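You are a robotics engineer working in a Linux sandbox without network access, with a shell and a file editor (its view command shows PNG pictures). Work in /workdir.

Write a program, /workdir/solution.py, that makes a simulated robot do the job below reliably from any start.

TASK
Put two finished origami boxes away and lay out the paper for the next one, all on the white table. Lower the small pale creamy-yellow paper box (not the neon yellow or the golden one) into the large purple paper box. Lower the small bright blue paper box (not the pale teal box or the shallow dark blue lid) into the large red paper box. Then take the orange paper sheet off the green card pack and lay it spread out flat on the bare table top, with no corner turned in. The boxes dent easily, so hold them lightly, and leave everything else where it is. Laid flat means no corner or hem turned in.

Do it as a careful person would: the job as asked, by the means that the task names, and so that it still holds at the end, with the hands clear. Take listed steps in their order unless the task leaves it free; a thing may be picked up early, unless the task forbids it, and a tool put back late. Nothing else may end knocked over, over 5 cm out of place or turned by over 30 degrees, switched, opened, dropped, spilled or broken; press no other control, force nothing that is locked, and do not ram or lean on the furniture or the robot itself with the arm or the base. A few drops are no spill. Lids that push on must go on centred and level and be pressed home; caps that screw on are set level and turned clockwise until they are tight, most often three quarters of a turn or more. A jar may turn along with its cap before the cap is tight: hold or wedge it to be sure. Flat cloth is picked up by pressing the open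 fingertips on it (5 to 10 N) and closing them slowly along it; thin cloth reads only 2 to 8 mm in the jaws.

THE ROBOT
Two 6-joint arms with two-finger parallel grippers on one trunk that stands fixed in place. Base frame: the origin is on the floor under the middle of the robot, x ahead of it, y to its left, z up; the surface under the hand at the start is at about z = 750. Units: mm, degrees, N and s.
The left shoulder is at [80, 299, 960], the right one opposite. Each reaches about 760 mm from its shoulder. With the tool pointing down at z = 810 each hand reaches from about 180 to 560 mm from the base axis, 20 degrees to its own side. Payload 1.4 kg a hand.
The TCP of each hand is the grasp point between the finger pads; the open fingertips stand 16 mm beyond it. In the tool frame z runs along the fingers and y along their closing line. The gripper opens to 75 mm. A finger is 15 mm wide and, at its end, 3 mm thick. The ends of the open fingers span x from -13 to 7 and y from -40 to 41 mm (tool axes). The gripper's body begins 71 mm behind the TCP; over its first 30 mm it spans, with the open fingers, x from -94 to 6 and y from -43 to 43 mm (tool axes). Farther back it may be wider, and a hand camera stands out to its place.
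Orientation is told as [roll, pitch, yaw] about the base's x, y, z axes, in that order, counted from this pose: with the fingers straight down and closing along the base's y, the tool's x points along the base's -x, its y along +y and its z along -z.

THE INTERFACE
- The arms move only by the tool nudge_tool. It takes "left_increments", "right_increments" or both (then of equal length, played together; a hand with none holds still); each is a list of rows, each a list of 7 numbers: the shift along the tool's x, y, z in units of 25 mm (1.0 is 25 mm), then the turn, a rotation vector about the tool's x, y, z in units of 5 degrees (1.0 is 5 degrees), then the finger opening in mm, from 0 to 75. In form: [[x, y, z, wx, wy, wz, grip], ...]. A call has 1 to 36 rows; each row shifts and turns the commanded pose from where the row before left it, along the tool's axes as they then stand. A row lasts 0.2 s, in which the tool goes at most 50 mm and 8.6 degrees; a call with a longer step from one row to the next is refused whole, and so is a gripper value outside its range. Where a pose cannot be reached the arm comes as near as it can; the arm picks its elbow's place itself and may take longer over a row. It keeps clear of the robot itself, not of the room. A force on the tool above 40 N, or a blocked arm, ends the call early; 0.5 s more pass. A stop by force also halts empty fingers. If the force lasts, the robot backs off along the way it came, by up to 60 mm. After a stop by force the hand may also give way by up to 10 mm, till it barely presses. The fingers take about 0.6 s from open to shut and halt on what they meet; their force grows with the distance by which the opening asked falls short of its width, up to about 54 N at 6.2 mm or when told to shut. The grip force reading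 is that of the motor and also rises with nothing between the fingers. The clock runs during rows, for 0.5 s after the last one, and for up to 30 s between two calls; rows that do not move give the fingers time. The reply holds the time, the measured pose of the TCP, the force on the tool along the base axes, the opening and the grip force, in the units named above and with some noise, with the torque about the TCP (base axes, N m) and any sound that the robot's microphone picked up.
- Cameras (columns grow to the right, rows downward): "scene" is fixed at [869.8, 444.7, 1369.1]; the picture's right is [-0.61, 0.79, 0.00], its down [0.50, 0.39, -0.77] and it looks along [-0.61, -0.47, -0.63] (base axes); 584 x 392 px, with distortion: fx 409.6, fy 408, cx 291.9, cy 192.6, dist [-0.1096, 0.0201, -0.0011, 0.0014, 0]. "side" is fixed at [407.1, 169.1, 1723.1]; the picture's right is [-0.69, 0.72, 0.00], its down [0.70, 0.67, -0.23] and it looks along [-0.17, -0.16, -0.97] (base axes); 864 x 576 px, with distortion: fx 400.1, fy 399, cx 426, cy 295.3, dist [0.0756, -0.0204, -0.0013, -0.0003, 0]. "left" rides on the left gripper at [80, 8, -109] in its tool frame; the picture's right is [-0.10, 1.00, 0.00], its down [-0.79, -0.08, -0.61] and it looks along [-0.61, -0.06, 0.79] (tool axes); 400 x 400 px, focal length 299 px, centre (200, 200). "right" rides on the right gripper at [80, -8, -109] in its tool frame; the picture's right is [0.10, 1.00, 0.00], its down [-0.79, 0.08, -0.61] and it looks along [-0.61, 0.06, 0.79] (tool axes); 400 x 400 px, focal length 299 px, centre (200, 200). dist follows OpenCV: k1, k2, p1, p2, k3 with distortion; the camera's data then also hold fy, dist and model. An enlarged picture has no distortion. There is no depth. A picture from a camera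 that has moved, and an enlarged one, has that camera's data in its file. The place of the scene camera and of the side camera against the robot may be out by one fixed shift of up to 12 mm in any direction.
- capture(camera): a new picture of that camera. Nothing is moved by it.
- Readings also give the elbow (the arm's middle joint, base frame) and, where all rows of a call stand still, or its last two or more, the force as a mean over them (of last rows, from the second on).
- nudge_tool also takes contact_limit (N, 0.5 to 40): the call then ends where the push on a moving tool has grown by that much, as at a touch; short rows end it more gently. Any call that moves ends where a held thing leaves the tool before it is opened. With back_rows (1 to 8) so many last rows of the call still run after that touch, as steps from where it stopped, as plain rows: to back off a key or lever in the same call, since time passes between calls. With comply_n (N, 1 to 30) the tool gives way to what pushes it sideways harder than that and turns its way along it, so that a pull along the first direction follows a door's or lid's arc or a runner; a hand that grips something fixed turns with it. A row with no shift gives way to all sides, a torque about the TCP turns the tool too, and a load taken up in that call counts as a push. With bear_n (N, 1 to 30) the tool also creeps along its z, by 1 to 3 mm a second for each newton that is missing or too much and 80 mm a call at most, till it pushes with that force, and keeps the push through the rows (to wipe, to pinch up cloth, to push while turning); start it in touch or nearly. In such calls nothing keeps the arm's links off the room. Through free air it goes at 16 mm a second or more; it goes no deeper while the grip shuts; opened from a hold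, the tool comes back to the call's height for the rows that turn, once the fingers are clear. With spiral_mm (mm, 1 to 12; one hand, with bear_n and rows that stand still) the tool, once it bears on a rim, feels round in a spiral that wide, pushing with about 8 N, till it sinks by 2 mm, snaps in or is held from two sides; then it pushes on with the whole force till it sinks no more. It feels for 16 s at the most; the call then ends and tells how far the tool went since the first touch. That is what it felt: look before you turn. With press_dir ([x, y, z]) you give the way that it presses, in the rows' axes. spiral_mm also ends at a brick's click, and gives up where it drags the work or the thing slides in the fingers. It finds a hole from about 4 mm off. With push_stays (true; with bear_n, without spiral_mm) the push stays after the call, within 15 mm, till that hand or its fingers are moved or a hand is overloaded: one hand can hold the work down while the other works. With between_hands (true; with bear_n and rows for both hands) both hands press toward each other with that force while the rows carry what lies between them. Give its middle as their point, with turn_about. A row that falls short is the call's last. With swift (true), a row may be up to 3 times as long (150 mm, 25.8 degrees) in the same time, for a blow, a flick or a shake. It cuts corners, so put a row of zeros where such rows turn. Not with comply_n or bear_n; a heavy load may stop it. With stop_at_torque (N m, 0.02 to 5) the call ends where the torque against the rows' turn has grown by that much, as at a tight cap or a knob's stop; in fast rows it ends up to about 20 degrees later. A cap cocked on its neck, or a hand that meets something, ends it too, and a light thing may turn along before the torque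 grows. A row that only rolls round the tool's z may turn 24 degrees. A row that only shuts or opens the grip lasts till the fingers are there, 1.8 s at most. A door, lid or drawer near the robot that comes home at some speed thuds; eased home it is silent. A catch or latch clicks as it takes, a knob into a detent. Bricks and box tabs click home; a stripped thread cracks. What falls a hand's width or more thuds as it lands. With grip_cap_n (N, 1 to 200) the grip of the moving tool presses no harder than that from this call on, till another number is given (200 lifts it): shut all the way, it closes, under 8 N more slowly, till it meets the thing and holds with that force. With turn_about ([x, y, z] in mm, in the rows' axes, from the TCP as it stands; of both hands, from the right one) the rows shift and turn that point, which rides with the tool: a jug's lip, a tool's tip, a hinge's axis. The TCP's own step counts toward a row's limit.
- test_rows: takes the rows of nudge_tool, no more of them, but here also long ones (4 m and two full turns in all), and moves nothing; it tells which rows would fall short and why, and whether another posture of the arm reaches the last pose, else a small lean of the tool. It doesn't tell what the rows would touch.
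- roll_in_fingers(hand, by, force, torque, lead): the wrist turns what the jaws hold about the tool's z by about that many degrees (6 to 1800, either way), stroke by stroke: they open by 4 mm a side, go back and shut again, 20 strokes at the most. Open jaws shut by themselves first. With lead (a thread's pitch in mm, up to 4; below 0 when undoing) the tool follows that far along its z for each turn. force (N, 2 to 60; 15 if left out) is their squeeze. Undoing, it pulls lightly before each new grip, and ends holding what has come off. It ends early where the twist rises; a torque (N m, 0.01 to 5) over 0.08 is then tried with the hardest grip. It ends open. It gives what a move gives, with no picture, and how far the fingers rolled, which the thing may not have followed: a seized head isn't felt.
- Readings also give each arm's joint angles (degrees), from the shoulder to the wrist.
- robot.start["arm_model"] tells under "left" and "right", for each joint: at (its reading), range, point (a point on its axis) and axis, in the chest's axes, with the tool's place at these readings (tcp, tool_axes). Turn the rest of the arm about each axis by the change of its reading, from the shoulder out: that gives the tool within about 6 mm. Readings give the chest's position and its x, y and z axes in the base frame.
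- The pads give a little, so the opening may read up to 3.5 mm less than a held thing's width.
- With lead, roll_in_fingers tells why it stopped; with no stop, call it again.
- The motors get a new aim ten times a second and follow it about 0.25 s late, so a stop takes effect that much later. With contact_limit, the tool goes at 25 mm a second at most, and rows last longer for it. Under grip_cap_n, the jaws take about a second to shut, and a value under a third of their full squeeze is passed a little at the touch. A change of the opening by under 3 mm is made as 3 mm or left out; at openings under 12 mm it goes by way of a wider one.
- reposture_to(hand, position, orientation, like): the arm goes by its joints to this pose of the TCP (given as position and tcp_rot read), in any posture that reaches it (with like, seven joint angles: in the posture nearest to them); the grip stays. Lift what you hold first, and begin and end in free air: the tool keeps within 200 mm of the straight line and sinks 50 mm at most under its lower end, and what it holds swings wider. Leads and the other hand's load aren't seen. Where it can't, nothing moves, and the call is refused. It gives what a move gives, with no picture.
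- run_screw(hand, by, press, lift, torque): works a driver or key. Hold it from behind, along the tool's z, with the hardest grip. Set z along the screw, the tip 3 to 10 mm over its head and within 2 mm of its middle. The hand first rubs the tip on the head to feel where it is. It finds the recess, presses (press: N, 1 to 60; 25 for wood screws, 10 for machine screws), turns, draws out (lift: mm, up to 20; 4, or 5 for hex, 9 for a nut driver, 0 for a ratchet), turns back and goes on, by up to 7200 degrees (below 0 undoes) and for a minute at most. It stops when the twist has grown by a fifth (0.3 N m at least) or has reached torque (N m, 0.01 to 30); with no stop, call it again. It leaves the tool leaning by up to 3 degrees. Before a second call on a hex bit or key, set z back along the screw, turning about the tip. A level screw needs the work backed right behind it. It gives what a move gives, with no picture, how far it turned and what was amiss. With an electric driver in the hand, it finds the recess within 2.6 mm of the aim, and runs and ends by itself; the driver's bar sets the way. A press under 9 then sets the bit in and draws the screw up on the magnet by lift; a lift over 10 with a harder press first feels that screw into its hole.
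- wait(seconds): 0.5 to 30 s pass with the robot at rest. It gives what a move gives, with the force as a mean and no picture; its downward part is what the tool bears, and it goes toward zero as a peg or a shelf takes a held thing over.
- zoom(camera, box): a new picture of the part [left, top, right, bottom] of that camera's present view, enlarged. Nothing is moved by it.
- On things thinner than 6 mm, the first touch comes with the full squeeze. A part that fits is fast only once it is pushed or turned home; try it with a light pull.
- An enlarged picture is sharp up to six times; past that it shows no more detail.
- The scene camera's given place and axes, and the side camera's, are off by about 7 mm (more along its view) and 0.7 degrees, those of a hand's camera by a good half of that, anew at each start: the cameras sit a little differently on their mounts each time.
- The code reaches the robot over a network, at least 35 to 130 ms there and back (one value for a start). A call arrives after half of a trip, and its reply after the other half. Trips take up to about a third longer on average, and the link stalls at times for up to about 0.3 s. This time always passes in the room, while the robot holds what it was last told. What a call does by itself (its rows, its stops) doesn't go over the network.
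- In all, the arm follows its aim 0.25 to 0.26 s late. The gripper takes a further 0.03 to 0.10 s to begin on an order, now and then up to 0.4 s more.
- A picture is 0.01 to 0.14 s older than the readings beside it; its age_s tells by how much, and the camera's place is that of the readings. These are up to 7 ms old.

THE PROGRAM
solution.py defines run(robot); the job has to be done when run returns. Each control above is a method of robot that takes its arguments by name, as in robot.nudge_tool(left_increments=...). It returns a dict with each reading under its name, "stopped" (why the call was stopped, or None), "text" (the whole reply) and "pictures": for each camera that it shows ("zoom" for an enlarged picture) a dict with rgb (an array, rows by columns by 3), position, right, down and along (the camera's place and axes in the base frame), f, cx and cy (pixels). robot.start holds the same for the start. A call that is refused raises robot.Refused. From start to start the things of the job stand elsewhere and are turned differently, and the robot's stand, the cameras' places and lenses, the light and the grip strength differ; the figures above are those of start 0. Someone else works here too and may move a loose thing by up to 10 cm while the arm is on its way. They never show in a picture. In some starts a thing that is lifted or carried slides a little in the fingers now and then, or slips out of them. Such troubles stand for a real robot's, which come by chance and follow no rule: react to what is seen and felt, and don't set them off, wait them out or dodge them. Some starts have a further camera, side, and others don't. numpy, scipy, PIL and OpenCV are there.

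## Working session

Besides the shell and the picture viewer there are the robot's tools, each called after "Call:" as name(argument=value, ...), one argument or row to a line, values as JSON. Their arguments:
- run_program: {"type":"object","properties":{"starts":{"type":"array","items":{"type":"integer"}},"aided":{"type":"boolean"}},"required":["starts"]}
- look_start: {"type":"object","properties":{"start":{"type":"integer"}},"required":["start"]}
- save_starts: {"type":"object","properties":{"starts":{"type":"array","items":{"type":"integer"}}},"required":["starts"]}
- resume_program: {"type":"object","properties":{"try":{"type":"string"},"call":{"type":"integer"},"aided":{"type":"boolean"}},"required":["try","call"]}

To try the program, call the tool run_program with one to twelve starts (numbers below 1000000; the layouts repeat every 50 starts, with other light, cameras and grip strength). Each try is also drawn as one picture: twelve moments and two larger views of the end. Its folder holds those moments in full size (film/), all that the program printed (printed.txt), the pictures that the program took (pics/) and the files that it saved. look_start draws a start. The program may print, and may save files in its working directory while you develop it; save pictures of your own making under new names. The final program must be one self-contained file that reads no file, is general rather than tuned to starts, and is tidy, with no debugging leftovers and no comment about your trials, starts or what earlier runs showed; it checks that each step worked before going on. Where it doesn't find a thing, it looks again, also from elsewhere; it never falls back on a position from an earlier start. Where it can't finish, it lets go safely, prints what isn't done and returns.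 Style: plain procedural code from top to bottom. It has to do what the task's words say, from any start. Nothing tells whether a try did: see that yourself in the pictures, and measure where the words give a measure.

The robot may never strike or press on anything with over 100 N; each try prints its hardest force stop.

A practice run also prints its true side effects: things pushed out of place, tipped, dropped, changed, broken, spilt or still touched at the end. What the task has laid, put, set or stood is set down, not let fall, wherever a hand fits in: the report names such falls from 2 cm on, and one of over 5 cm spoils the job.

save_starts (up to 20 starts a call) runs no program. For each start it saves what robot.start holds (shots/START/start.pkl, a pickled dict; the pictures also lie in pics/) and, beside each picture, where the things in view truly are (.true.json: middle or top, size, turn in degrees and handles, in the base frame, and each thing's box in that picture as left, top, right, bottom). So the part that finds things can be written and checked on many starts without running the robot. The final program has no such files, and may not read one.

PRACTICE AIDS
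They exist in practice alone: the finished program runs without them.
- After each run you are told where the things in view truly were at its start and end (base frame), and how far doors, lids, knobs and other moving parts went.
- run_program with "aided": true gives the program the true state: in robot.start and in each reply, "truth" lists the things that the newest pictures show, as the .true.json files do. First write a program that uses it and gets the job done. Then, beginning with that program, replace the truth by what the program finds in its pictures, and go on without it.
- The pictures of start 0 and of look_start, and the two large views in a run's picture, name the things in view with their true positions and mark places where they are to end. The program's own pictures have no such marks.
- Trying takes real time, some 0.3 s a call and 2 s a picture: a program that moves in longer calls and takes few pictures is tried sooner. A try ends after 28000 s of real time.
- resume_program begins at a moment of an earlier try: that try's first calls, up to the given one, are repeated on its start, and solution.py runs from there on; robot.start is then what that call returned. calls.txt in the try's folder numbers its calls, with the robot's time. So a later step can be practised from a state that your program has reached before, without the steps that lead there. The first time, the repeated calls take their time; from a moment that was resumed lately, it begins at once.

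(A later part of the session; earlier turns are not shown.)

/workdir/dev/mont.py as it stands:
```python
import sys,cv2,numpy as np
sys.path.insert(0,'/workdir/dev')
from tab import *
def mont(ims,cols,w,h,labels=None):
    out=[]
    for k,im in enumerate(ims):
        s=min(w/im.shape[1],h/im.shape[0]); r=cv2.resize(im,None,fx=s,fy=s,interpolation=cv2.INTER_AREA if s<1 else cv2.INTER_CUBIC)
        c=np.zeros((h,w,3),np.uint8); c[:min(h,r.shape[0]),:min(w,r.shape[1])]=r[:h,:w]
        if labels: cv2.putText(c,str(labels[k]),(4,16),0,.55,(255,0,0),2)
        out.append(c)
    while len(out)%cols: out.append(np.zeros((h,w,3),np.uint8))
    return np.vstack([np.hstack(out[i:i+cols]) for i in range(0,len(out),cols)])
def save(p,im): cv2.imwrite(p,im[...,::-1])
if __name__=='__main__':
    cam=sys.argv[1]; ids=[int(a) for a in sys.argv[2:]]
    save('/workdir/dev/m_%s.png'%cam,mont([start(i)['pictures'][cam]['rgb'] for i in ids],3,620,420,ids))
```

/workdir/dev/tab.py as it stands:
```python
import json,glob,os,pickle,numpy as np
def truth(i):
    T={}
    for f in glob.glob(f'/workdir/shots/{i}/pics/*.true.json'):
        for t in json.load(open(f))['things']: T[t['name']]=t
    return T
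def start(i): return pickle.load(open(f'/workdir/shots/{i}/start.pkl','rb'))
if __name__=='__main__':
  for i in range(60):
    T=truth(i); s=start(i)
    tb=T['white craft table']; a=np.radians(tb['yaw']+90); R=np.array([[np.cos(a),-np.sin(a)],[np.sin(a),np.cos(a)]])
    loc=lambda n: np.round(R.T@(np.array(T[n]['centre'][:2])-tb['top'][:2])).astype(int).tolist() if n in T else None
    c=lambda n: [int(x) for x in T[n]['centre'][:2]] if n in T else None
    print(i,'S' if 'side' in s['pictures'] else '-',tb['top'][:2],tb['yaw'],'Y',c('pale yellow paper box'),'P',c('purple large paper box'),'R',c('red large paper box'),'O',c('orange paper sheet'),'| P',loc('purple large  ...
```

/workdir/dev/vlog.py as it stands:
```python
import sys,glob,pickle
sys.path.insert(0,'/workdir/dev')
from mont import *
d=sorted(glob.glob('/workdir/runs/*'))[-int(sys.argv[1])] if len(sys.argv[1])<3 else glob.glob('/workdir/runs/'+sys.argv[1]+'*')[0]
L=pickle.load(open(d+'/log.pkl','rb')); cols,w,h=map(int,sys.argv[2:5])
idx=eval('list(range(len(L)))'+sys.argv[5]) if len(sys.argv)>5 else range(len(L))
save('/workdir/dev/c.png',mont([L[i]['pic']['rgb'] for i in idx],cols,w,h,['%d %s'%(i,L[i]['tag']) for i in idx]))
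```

View /workdir/start0/pics/000_scene.png

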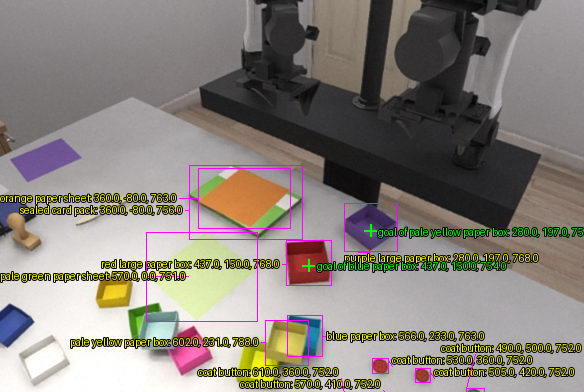

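View /workdir/start0/pics/000_side.png

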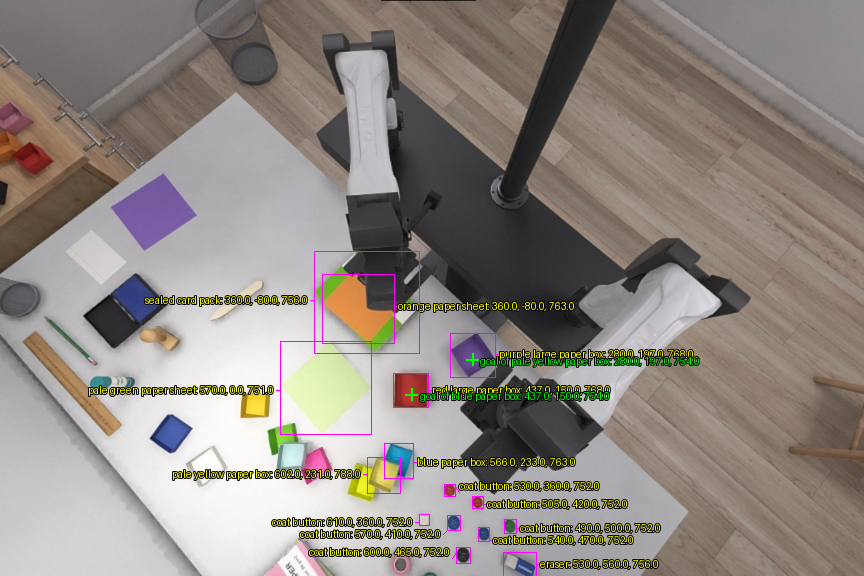

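```bash
cd /workdir; ls runs; python3 dev/vlog.py 011 4 400 400; python3 dev/tab.py | cut -c1-200
```

```text
004_start11
005_start0
006_start0
007_start0
008_start0
009_start0
010_start0
011_start0
0 S [490.0, 0.0] -90.0 Y [602, 231] P [280, 197] R [437, 150] O [360, -80] | P [-210, 197] R [-53, 150] g [ 870.  445. 1369.]
1 S [540.0, 0.0] -90.0 Y [652, 231] P [369, 316] R [471, 191] O [410, -80] | P [-171, 316] R [-69, 191] g [ 860. -457. 1319.]
2 S [490.0, 0.0] -90.0 Y [602, 231] P [384, 279] R [283, 149] O [360, -80] | P [-106, 279] R [-207, 149] g [ 858. -401. 1338.]
3 S [347.0, -346.0] -135.0 Y [589, -262] P [479, -173] R [351, 12] O [198, -311] | P [-29, 216] R [-250, 256] g [ 894. -332. 1417.]
4 S [540.0, 0.0] -90.0 Y [652, 231] P [389, 399] R [339, 129] O [410, -80] | P [-151, 399] R [-201, 129] g [ 874.  496. 1470.]
5 S [382.0, -382.0] -135.0 Y [624, -297] P [660, 17] R [455, -37] O [233, -346] | P [-86, 479] R [-192, 296] g [1064.   28. 1405.]
6 S [490.0, -50.0] -90.0 Y [602, 181] P [287, 472] R [430, 295] O [360, -130] | P [-203, 522] R [-60, 345] - [ 548.  712. 1567.]
7 S [346.0, -346.0] -135.0 Y [589, -262] P [413, 59] R [429, -103] O [198, -311] | P [-239, 334] R [-113, 231] g [ 604.  279. 1511.]
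8 S [540.0, 0.0] -90.0 Y [652, 231] P [320, 408] R [441, 251] O [410, -80] | P [-220, 408] R [-99, 251] g [ 804.  408. 1588.]
9 S [347.0, -276.0] -135.0 Y [589, -191] P [500, 60] R [398, 4] O [198, -240] | P [-129, 346] R [-162, 234] g [1083.  418. 1565.]
10 S [540.0, 0.0] -90.0 Y [652, 231] P [458, 547] R [335, 397] O [410, -80] | P [-82, 547] R [-205, 397] - [ 333.  718. 1649.]
11 S [311.0, -382.0] -135.0 Y [554, -297] P [395, -115] R [218, -150] O [163, -346] | P [-129, 248] R [-230, 98] g [1131.  205. 1505.]
12 S [540.0, 0.0] -90.0 Y [652, 231] P [437, 294] R [363, 118] O [410, -80] | P [-103, 294] R [-177, 118] g [ 732. -505. 1360.]
13 S [347.0, -346.0] -135.0 Y [589, -262] P [472, 44] R [339, -196] O [198, -311] | P [-187, 364] R [-112, 100] g [ 942.  -46. 1425.]
14 S [540.0, 0.0] -90.0 Y [652, 231] P [464, 626] R [389, 335] O [410, -80] | P [-76, 626] R [-151, 335] g [ 794.  812. 1536.]
15 S [347.0, -346.0] -135.0 Y [589, -262] P [332, -44] R [453, -180] O [198, -311] | P [-224, 203] R [-42, 192] g [ 746.  672. 1483.]
16 S [490.0, 50.0] -90.0 Y [602, 281] P [446, 357] R [314, 148] O [360, -30] | P [-44, 307] R [-176, 98] g [ 840.  424. 1458.]
17 S [540.0, 0.0] -90.0 Y [652, 231] P [420, 265] R [393, 123] O [410, -80] | P [-120, 265] R [-147, 123] g [ 929. -237. 1440.]
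18 S [490.0, -50.0] -90.0 Y [602, 181] P [386, 309] R [436, 136] O [360, -130] | P [-104, 359] R [-54, 186] g [ 706.  499. 1483.]
19 S [346.0, -417.0] -135.0 Y [589, -332] P [626, 15] R [452, -32] O [198, -382] | P [-107, 503] R [-197, 347] g [ 675.  255. 1588.]
20 S [540.0, 0.0] -90.0 Y [652, 231] P [413, 338] R [300, 162] O [410, -80] | P [-127, 338] R [-240, 162] g [ 934.  -87. 1478.]
21 S [490.0, 0.0] -90.0 Y [602, 231] P [349, 351] R [427, 90] O [360, -80] | P [-141, 351] R [-63, 90] g [ 625. -468. 1451.]
22 S [490.0, 0.0] -90.0 Y [602, 231] P [408, 562] R [422, 237] O [360, -80] | P [-82, 562] R [-68, 237] g [ 673.  783. 1538.]
23 S [490.0, 0.0] -90.0 Y [602, 231] P [447, 296] R [309, 132] O [360, -80] | P [-43, 296] R [-181, 132] g [ 699. -363. 1494.]
24 S [540.0, 0.0] -90.0 Y [652, 231] P [327, 143] R [478, 182] O [410, -80] | P [-213, 143] R [-62, 182] g [ 621.  667. 1360.]
25 S [347.0, -346.0] -135.0 Y [589, -262] P [525, -90] R [330, -61] O [198, -311] | P [-55, 307] R [-214, 190] g [ 708.  187. 1475.]
26 S [490.0, -50.0] -90.0 Y [602, 181] P [369, 347] R [437, 130] O [360, -130] | P [-121, 397] R [-53, 180] g [ 853. -366. 1432.]
27 S [490.0, 0.0] -90.0 Y [602, 231] P [317, 256] R [355, 107] O [360, -80] | P [-173, 256] R [-135, 107] g [ 645. -568. 1344.]
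28 S [540.0, 50.0] -90.0 Y [652, 281] P [478, 380] R [406, 244] O [410, -30] | P [-62, 330] R [-134, 194] g [ 483.  583. 1566.]
29 S [540.0, -50.0] -90.0 Y [652, 181] P [444, 453] R [318, 249] O [410, -130] | P [-96, 503] R [-222, 299] g [ 530.  698. 1533.]
30 S [490.0, -50.0] -90.0 Y [602, 181] P [390, 484] R [341, 380] O [360, -130] | P [-100, 534] R [-149, 430] g [ 866.  502. 1556.]
31 S [440.0, 0.0] -90.0 Y [552, 231] P [322, 409] R [370, 175] O [310, -80] | P [-118, 409] R [-70, 175] g [ 830.  344. 1546.]
32 S [490.0, 50.0] -90.0 Y [602, 281] P [343, 435] R [433, 179] O [360, -30] | P [-147, 385] R [-57, 129] g [ 659.  568. 1568.]
33 S [440.0, 0.0] -90.0 Y [552, 231] P [289, 423] R [333, 249] O [310, -80] | P [-151, 423] R [-107, 249] g [ 729. -444. 1444.]
34 S [490.0, 50.0] -90.0 Y [602, 281] P [355, 491] R [425, 177] O [360, -30] | P [-135, 441] R [-65, 127] g [ 682. -478. 1414.]
35 S [382.0, -311.0] -135.0 Y [624, -226] P [468, 110] R [469, -64] O [233, -276] | P [-237, 359] R [-113, 236] g [ 932.  249. 1330.]
36 S [382.0, -311.0] -135.0 Y [624, -226] P [463, -153] R [346, -39] O [233, -276] | P [-54, 169] R [-218, 167] g [ 597.  485. 1566.]
37 S [490.0, -50.0] -90.0 Y [602, 181] P [253, 166] R [419, 187] O [360, -130] | P [-237, 216] R [-71, 237] g [ 852.  170. 1523.]
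38 S [490.0, 0.0] -90.0 Y [602, 231] P [467, 247] R [364, 137] O [360, -80] | P [-23, 247] R [-126, 137] g [ 885.  187. 1497.]
39 S [540.0, 50.0] -90.0 Y [652, 281] P [437, 286] R [325, 172] O [410, -30] | P [-103, 236] R [-215, 122] g [ 872.  493. 1421.]
40 S [540.0, 0.0] -90.0 Y [652, 231] P [514, 277] R [444, 171] O [410, -80] | P [-26, 277] R [-96, 171] g [ 669. -883. 1497.]
41 S [540.0, 0.0] -90.0 Y [652, 231] P [340, 175] R [478, 207] O [410, -80] | P [-200, 175] R [-62, 207] g [ 907. -149. 1527.]
42 S [346.0, -346.0] -135.0 Y [589, -262] P [655, 140] R [421, -30] O [198, -311] | P [-125, 562] R [-170, 276] g [1704.  449. 1728.]
43 S [490.0, 0.0] -90.0 Y [602, 231] P [469, 349] R [441, 95] O [360, -80] | P [-21, 349] R [-49, 95] g [ 877.  926. 1505.]
44 S [490.0, 0.0] -90.0 Y [602, 231] P [309, 444] R [337, 267] O [360, -80] | P [-181, 444] R [-153, 267] g [ 848. -373. 1447.]
45 S [346.0, -346.0] -135.0 Y [589, -262] P [528, -54] R [419, 34] O [198, -311] | P [-78, 335] R [-217, 320] g [ 936.  -59. 1367.]
46 S [311.0, -311.0] -135.0 Y [554, -226] P [566, 234] R [356, -34] O [163, -276] | P [-205, 566] R [-164, 228] g [1157.  278. 1831.]
47 S [490.0, 0.0] -90.0 Y [602, 231] P [370, 491] R [379, 299] O [360, -80] | P [-120, 491] R [-111, 299] - [ 780.  751. 1432.]
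48 S [490.0, 50.0] -90.0 Y [602, 281] P [375, 515] R [461, 238] O [360, -30] | P [-115, 465] R [-29, 188] g [ 689.  925. 1828.]
49 S [540.0, -50.0] -90.0 Y [652, 181] P [466, 173] R [286, 75] O [410, -130] | P [-74, 223] R [-254, 125] g [ 781. -835. 1654.]
50 S [490.0, 0.0] -90.0 Y [602, 231] P [280, 197] R [437, 150] O [360, -80] | P [-210, 197] R [-53, 150] g [ 767. -659. 1747.]
51 S [540.0, 0.0] -90.0 Y [652, 231] P [369, 316] R [471, 191] O [410, -80] | P [-171, 316] R [-69, 191] g [ 930. -257. 1434.]
52 S [490.0, 0.0] -90.0 Y [602, 231] P [384, 279] R [283, 149] O [360, -80] | P [-106, 279] R [-207, 149] g [ 668. -421. 1488.]
53 S [346.0, -346.0] -135.0 Y [589, -262] P [479, -173] R [351, 12] O [198, -311] | P [-28, 216] R [-250, 257] g [ 880. -283. 1446.]
54 S [540.0, 0.0] -90.0 Y [652, 231] P [389, 399] R [339, 129] O [410, -80] | P [-151, 399] R [-201, 129] g [ 909.  587. 1347.]
55 S [382.0, -382.0] -135.0 Y [624, -297] P [660, 17] R [455, -37] O [233, -346] | P [-86, 479] R [-192, 296] g [ 821.   59. 1630.]
56 S [490.0, -50.0] -90.0 Y [602, 181] P [287, 472] R [430, 295] O [360, -130] | P [-203, 522] R [-60, 345] g [ 652.  734. 1487.]
57 S [347.0, -346.0] -135.0 Y [589, -262] P [413, 60] R [429, -103] O [198, -311] | P [-240, 334] R [-114, 230] g [ 700.  348. 1371.]
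58 S [540.0, 0.0] -90.0 Y [652, 231] P [320, 408] R [441, 251] O [410, -80] | P [-220, 408] R [-99, 251] g [ 680.  971. 1678.]
59 S [347.0, -276.0] -135.0 Y [589, -191] P [500, 60] R [398, 4] O [198, -240] | P [-129, 346] R [-162, 234] g [ 882. -165. 1498.]
```

View /workdir/dev/c.png

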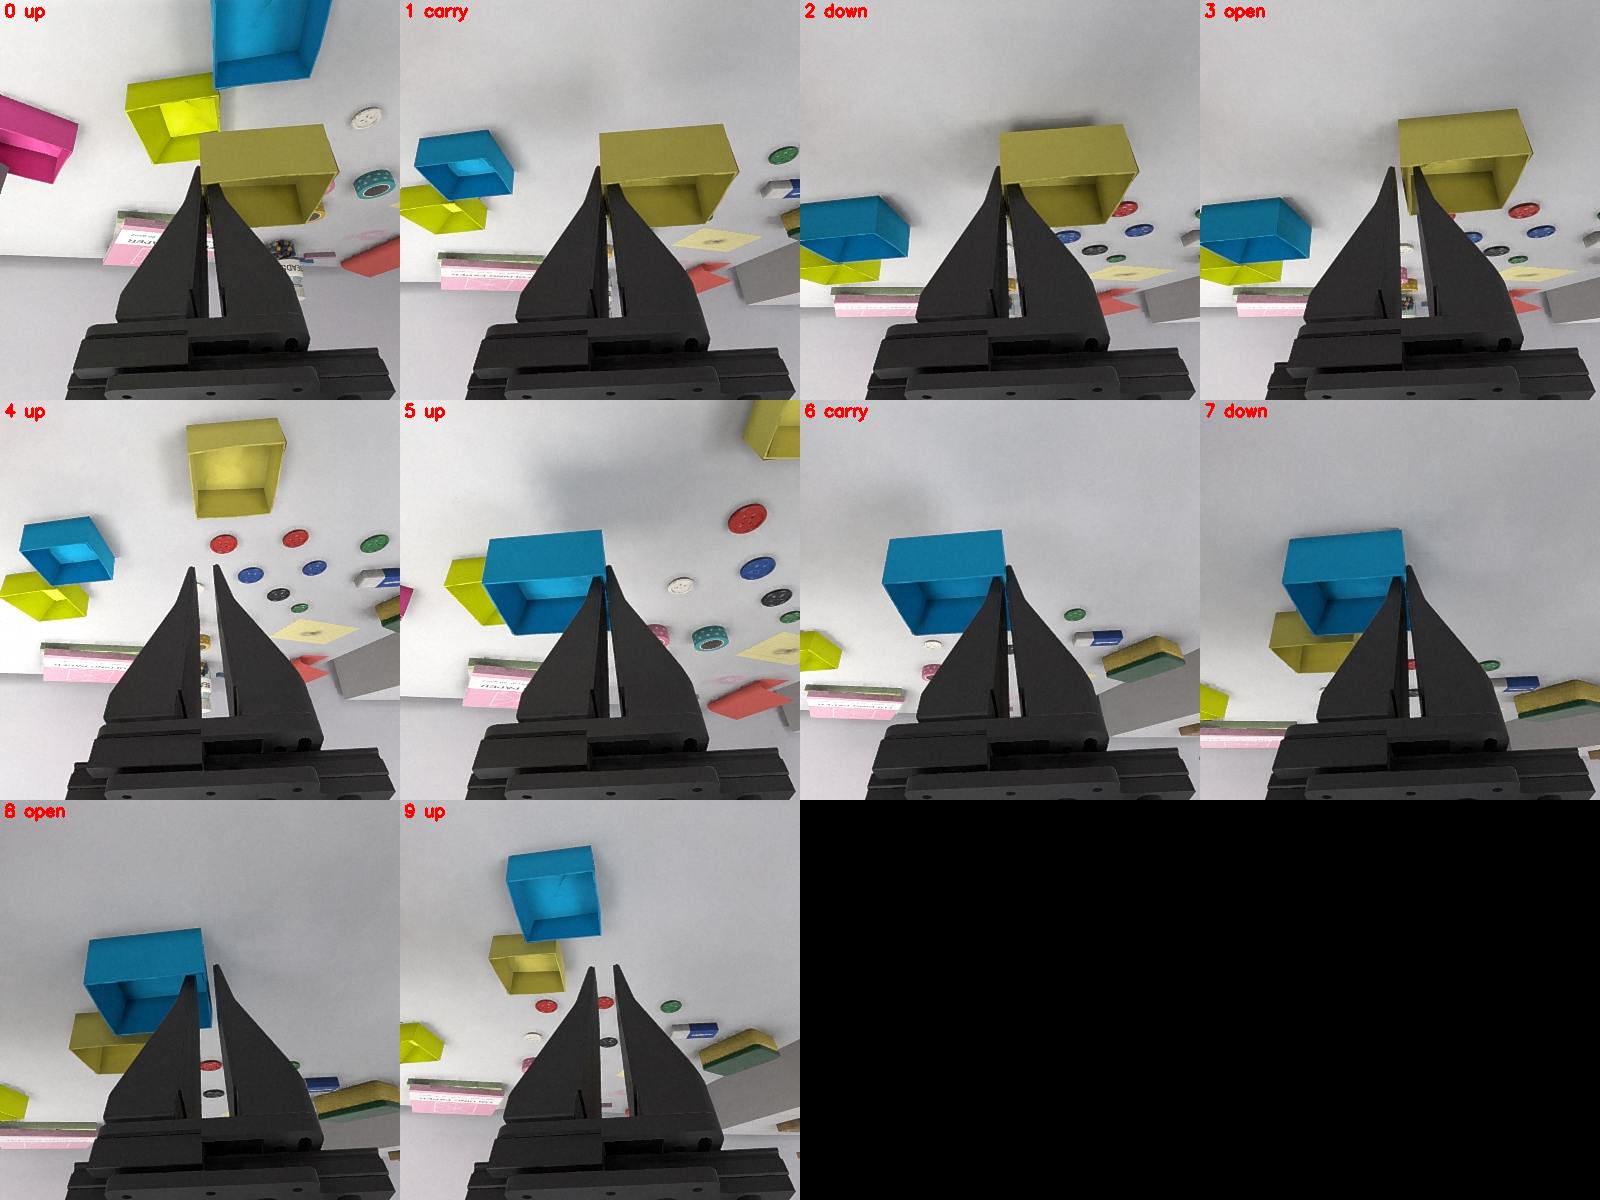

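```bash
cd /workdir; python3 dev/vlog.py 006 7 280 280; cp dev/c.png dev/c1.png; python3 dev/vlog.py 010 4 440 330; python3 - <<'E'
import sys; sys.path.insert(0,'dev')
from tab import *
from collections import Counter
for n in ('pale yellow paper box','blue paper box','purple large paper box','red large paper box','sealed card pack'):
    print(n,Counter(tuple(truth(i)[n]['size']) for i in range(60) if n in truth(i)))
s=start(0)
for c,p in s['pictures'].items(): print(c,{k:(v if k!='rgb' else v.shape) for k,v in p.items()})
print([ (round(start(i)['pictures']['left']['f']),round(start(i)['pictures']['scene']['f'])) for i in range(20)])
E
```

```text
pale yellow paper box Counter({(53.0, 55.0, 26.0): 60})
blue paper box Counter({(56.0, 55.0, 26.0): 60})
purple large paper box Counter({(74.0, 75.0, 36.0): 60})
red large paper box Counter({(75.0, 74.0, 36.0): 60})
sealed card pack Counter({(212.0, 150.0, 13.0): 60})
scene {'position': array([ 869.8,  444.7, 1369.1]), 'right': array([-0.6113,  0.7914,  0.    ]), 'down': array([ 0.5017,  0.3875, -0.7734]), 'along': array([-0.6121, -0.4728, -0.6339]), 'f': 409.6, 'cx': 291.9, 'cy': 192.6, 'fy': 408.0, 'dist': array([-0.1096,  0.0201, -0.0011,  0.0014,  0.    ]), 'model': 'radial', 'age_s': 0.083, 'rgb': (392, 584, 3)}
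right {'position': array([ 191.4,  -37.7, 1086.6]), 'right': array([-0.102 ,  0.9948,  0.0012]), 'down': array([0.7839, 0.0796, 0.6158]), 'along': array([ 0.6124,  0.0638, -0.788 ]), 'f': 299.4, 'cx': 200.0, 'cy': 200.0, 'age_s': 0.031, 'rgb': (400, 400, 3)}
left {'position': array([ 221.2,  297.1, 1139.1]), 'right': array([ 9.800e-02,  9.952e-01, -4.000e-04]), 'down': array([ 0.7865, -0.0771,  0.6128]), 'along': array([ 0.6098, -0.0603, -0.7903]), 'f': 299.4, 'cx': 200.0, 'cy': 200.0, 'age_s': 0.041, 'rgb': (400, 400, 3)}
side {'position': array([ 407.1,  169.1, 1723.1]), 'right': array([-0.6934,  0.7206,  0.    ]), 'down': array([ 0.7013,  0.6748, -0.23  ]), 'along': array([-0.1657, -0.1595, -0.9732]), 'f': 400.1, 'cx': 426.0, 'cy': 295.3, 'fy': 399.0, 'dist': array([ 0.0756, -0.0204, -0.0013, -0.0003,  0.    ]), 'model': 'radial', 'age_s': 0.116, 'rgb': (576, 864, 3)}
[(299, 410), (299, 478), (299, 474), (299, 399), (299, 423), (299, 407), (299, 384), (299, 363), (299, 404), (299, 483), (299, 331), (299, 483), (299, 456), (299, 450), (299, 378), (299, 483), (299, 392), (299, 478), (299, 408), (299, 342)]
```

View /workdir/dev/c1.png

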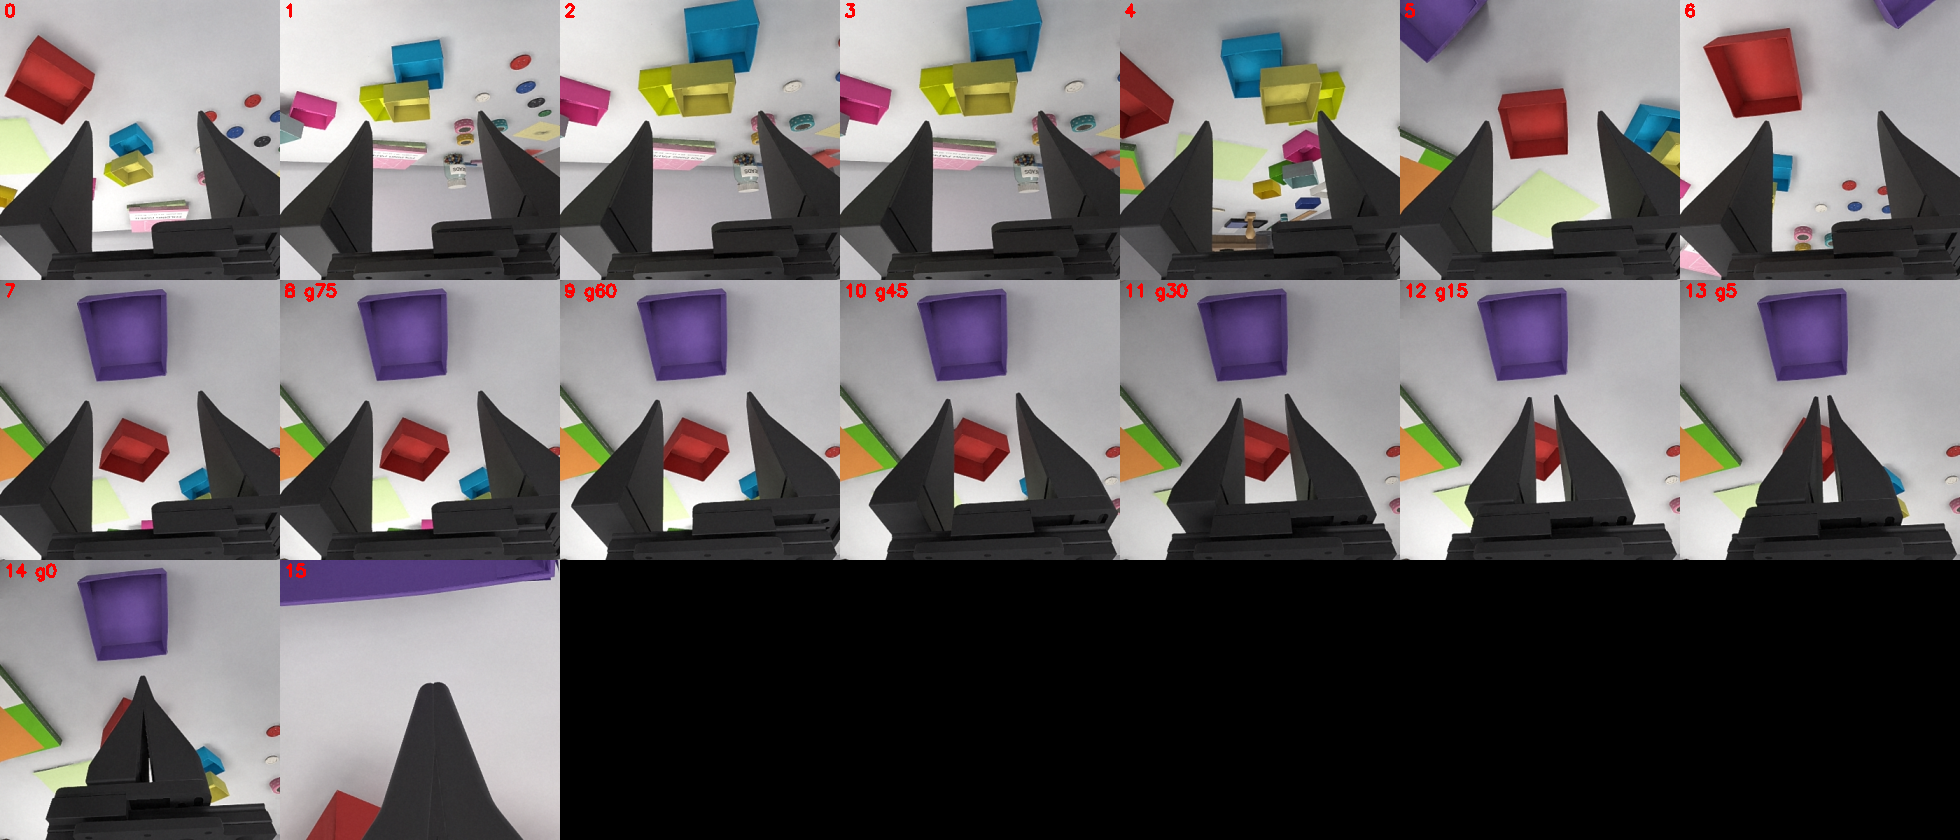

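View /workdir/dev/c.png

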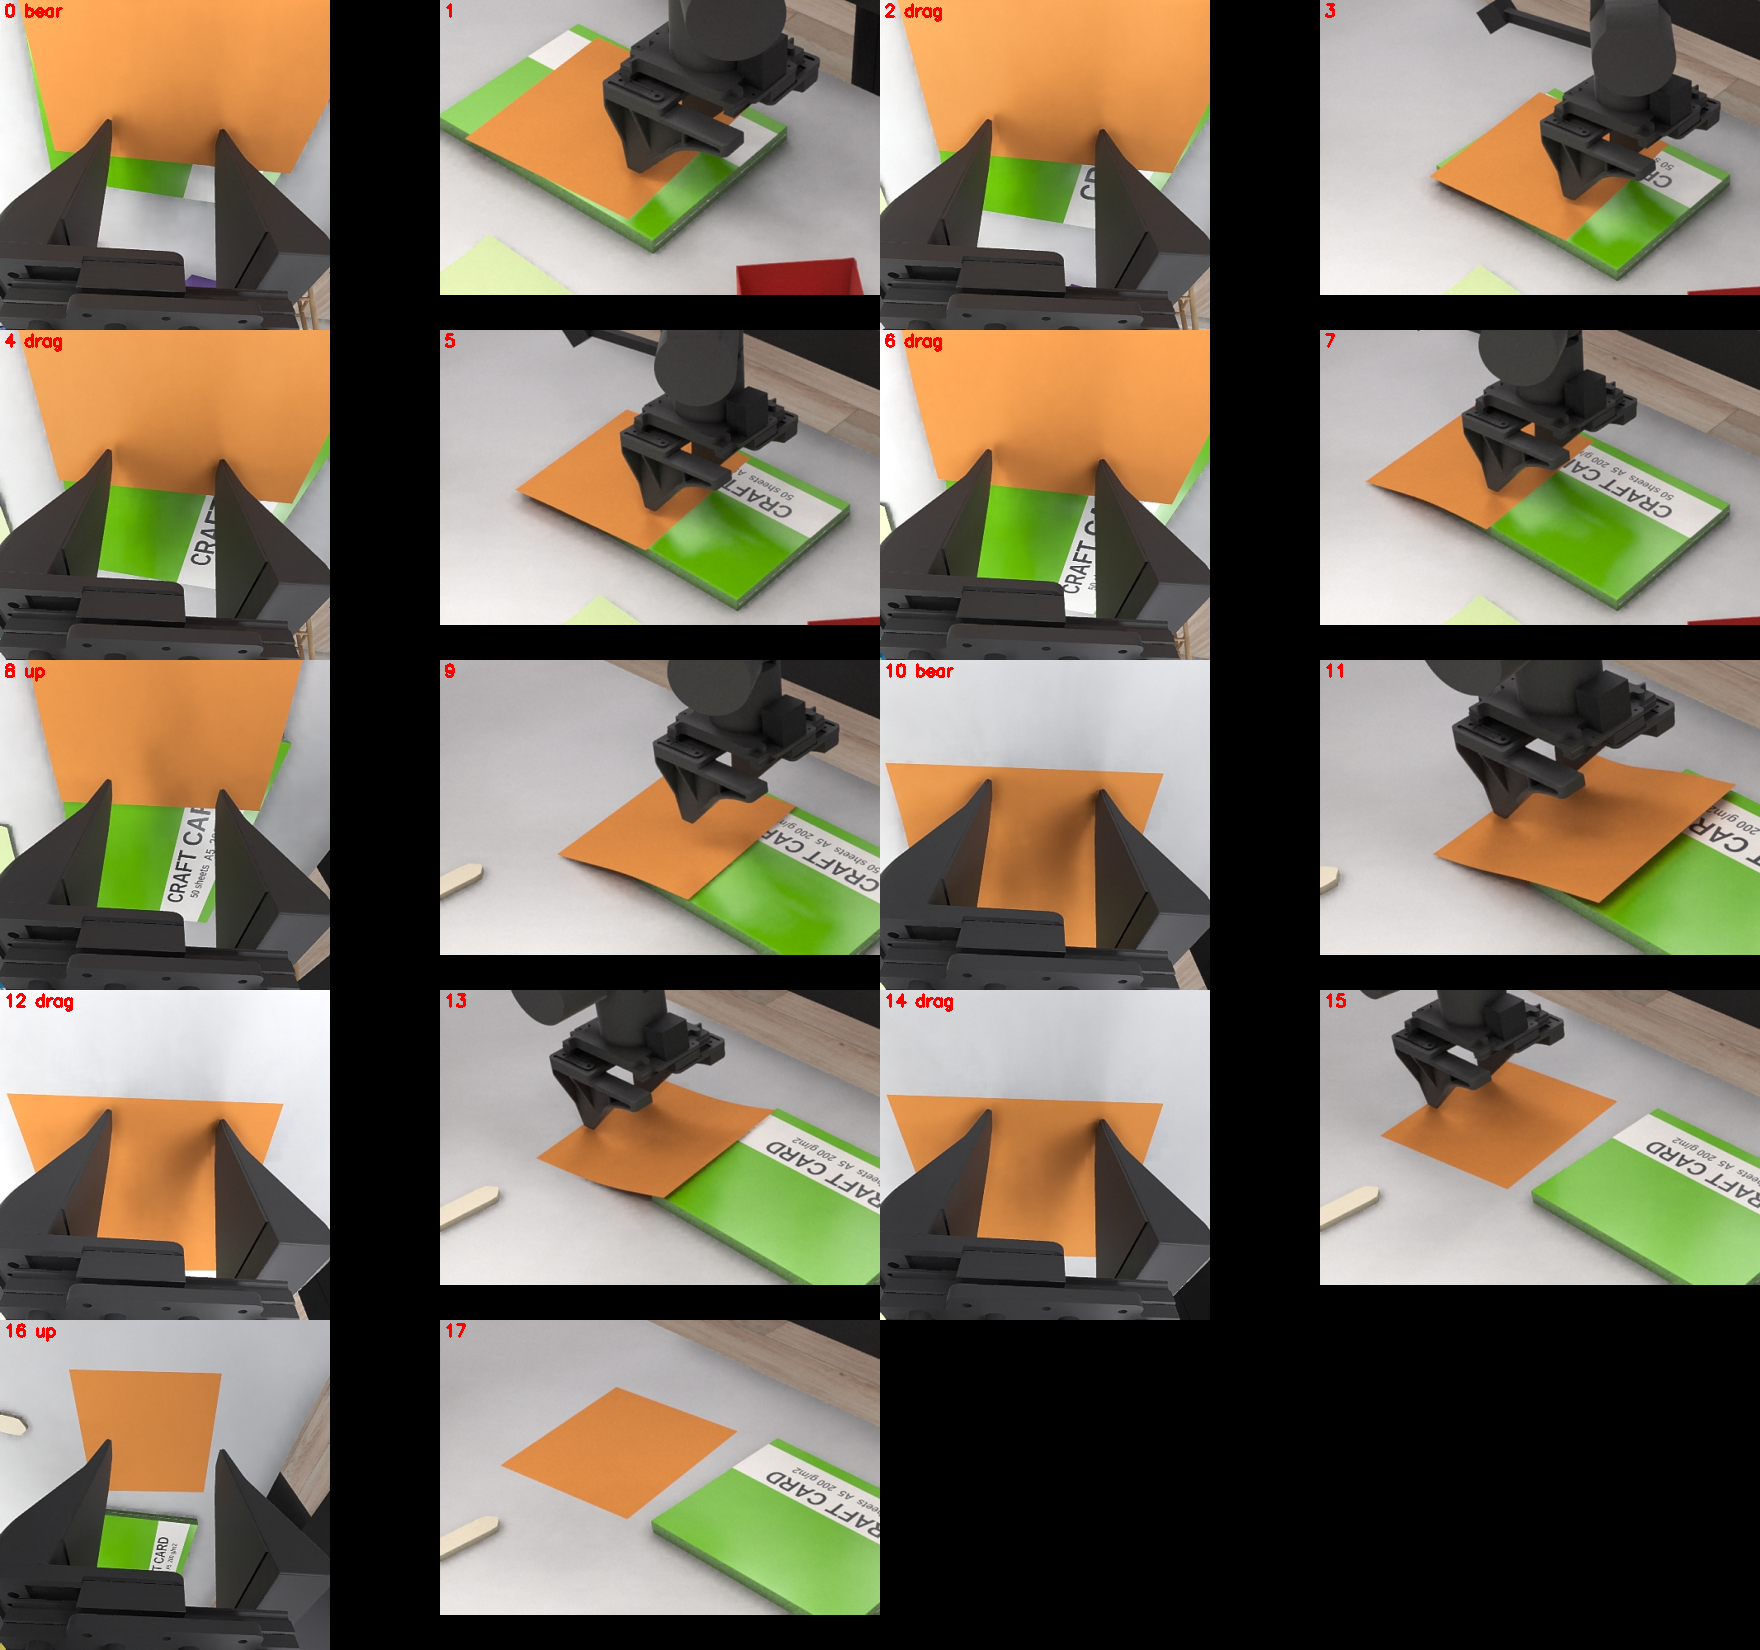

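```bash
cd /workdir; mkdir -p src; cat > dev/hs.py <<'E'
import sys,glob,pickle,numpy as np,cv2
sys.path.insert(0,'/workdir/dev')
from mont import *
def hsv(p):
    im=cv2.GaussianBlur(p['rgb'].astype(np.float32),(0,0),.7); mx=im.max(2); sat=(mx-im.min(2))/(mx+1)
    m=(sat<.22)&(mx>np.percentile(mx,60))&(mx<250); w=np.median(im[m],0)
    return cv2.cvtColor(im/w,cv2.COLOR_RGB2HSV)
def log(n): return pickle.load(open(glob.glob(f'/workdir/runs/{n}*/log.pkl')[0],'rb'))
if __name__=='__main__':
    ims=[]
    ps=[log('006')[3]['pic'],log('006')[4]['pic'],log('011')[0]['pic'],log('011')[7]['pic']]
    for p in ps:
        h=hsv(p); ims+=[p['rgb'],cv2.applyColorMap(np.clip((h[...,0]-45)*255/25,0,255).astype(np.uint8),cv2.COLORMAP_TURBO)[...,::-1],cv2.applyColorMap(np.clip(h[...,1]*255,0,255).astype(np.uint8),cv2.COLORMAP_TURBO)[...,::-1],cv2.applyColorMap(np.clip(h[...,2]*255,0,255).astype(np.uint8),cv2.COLORMAP_TURBO)[...,::-1]]
    save('/workdir/dev/c.png',mont(ims,4,400,400))
E
python3 dev/hs.py
```

```text
(no output)
```

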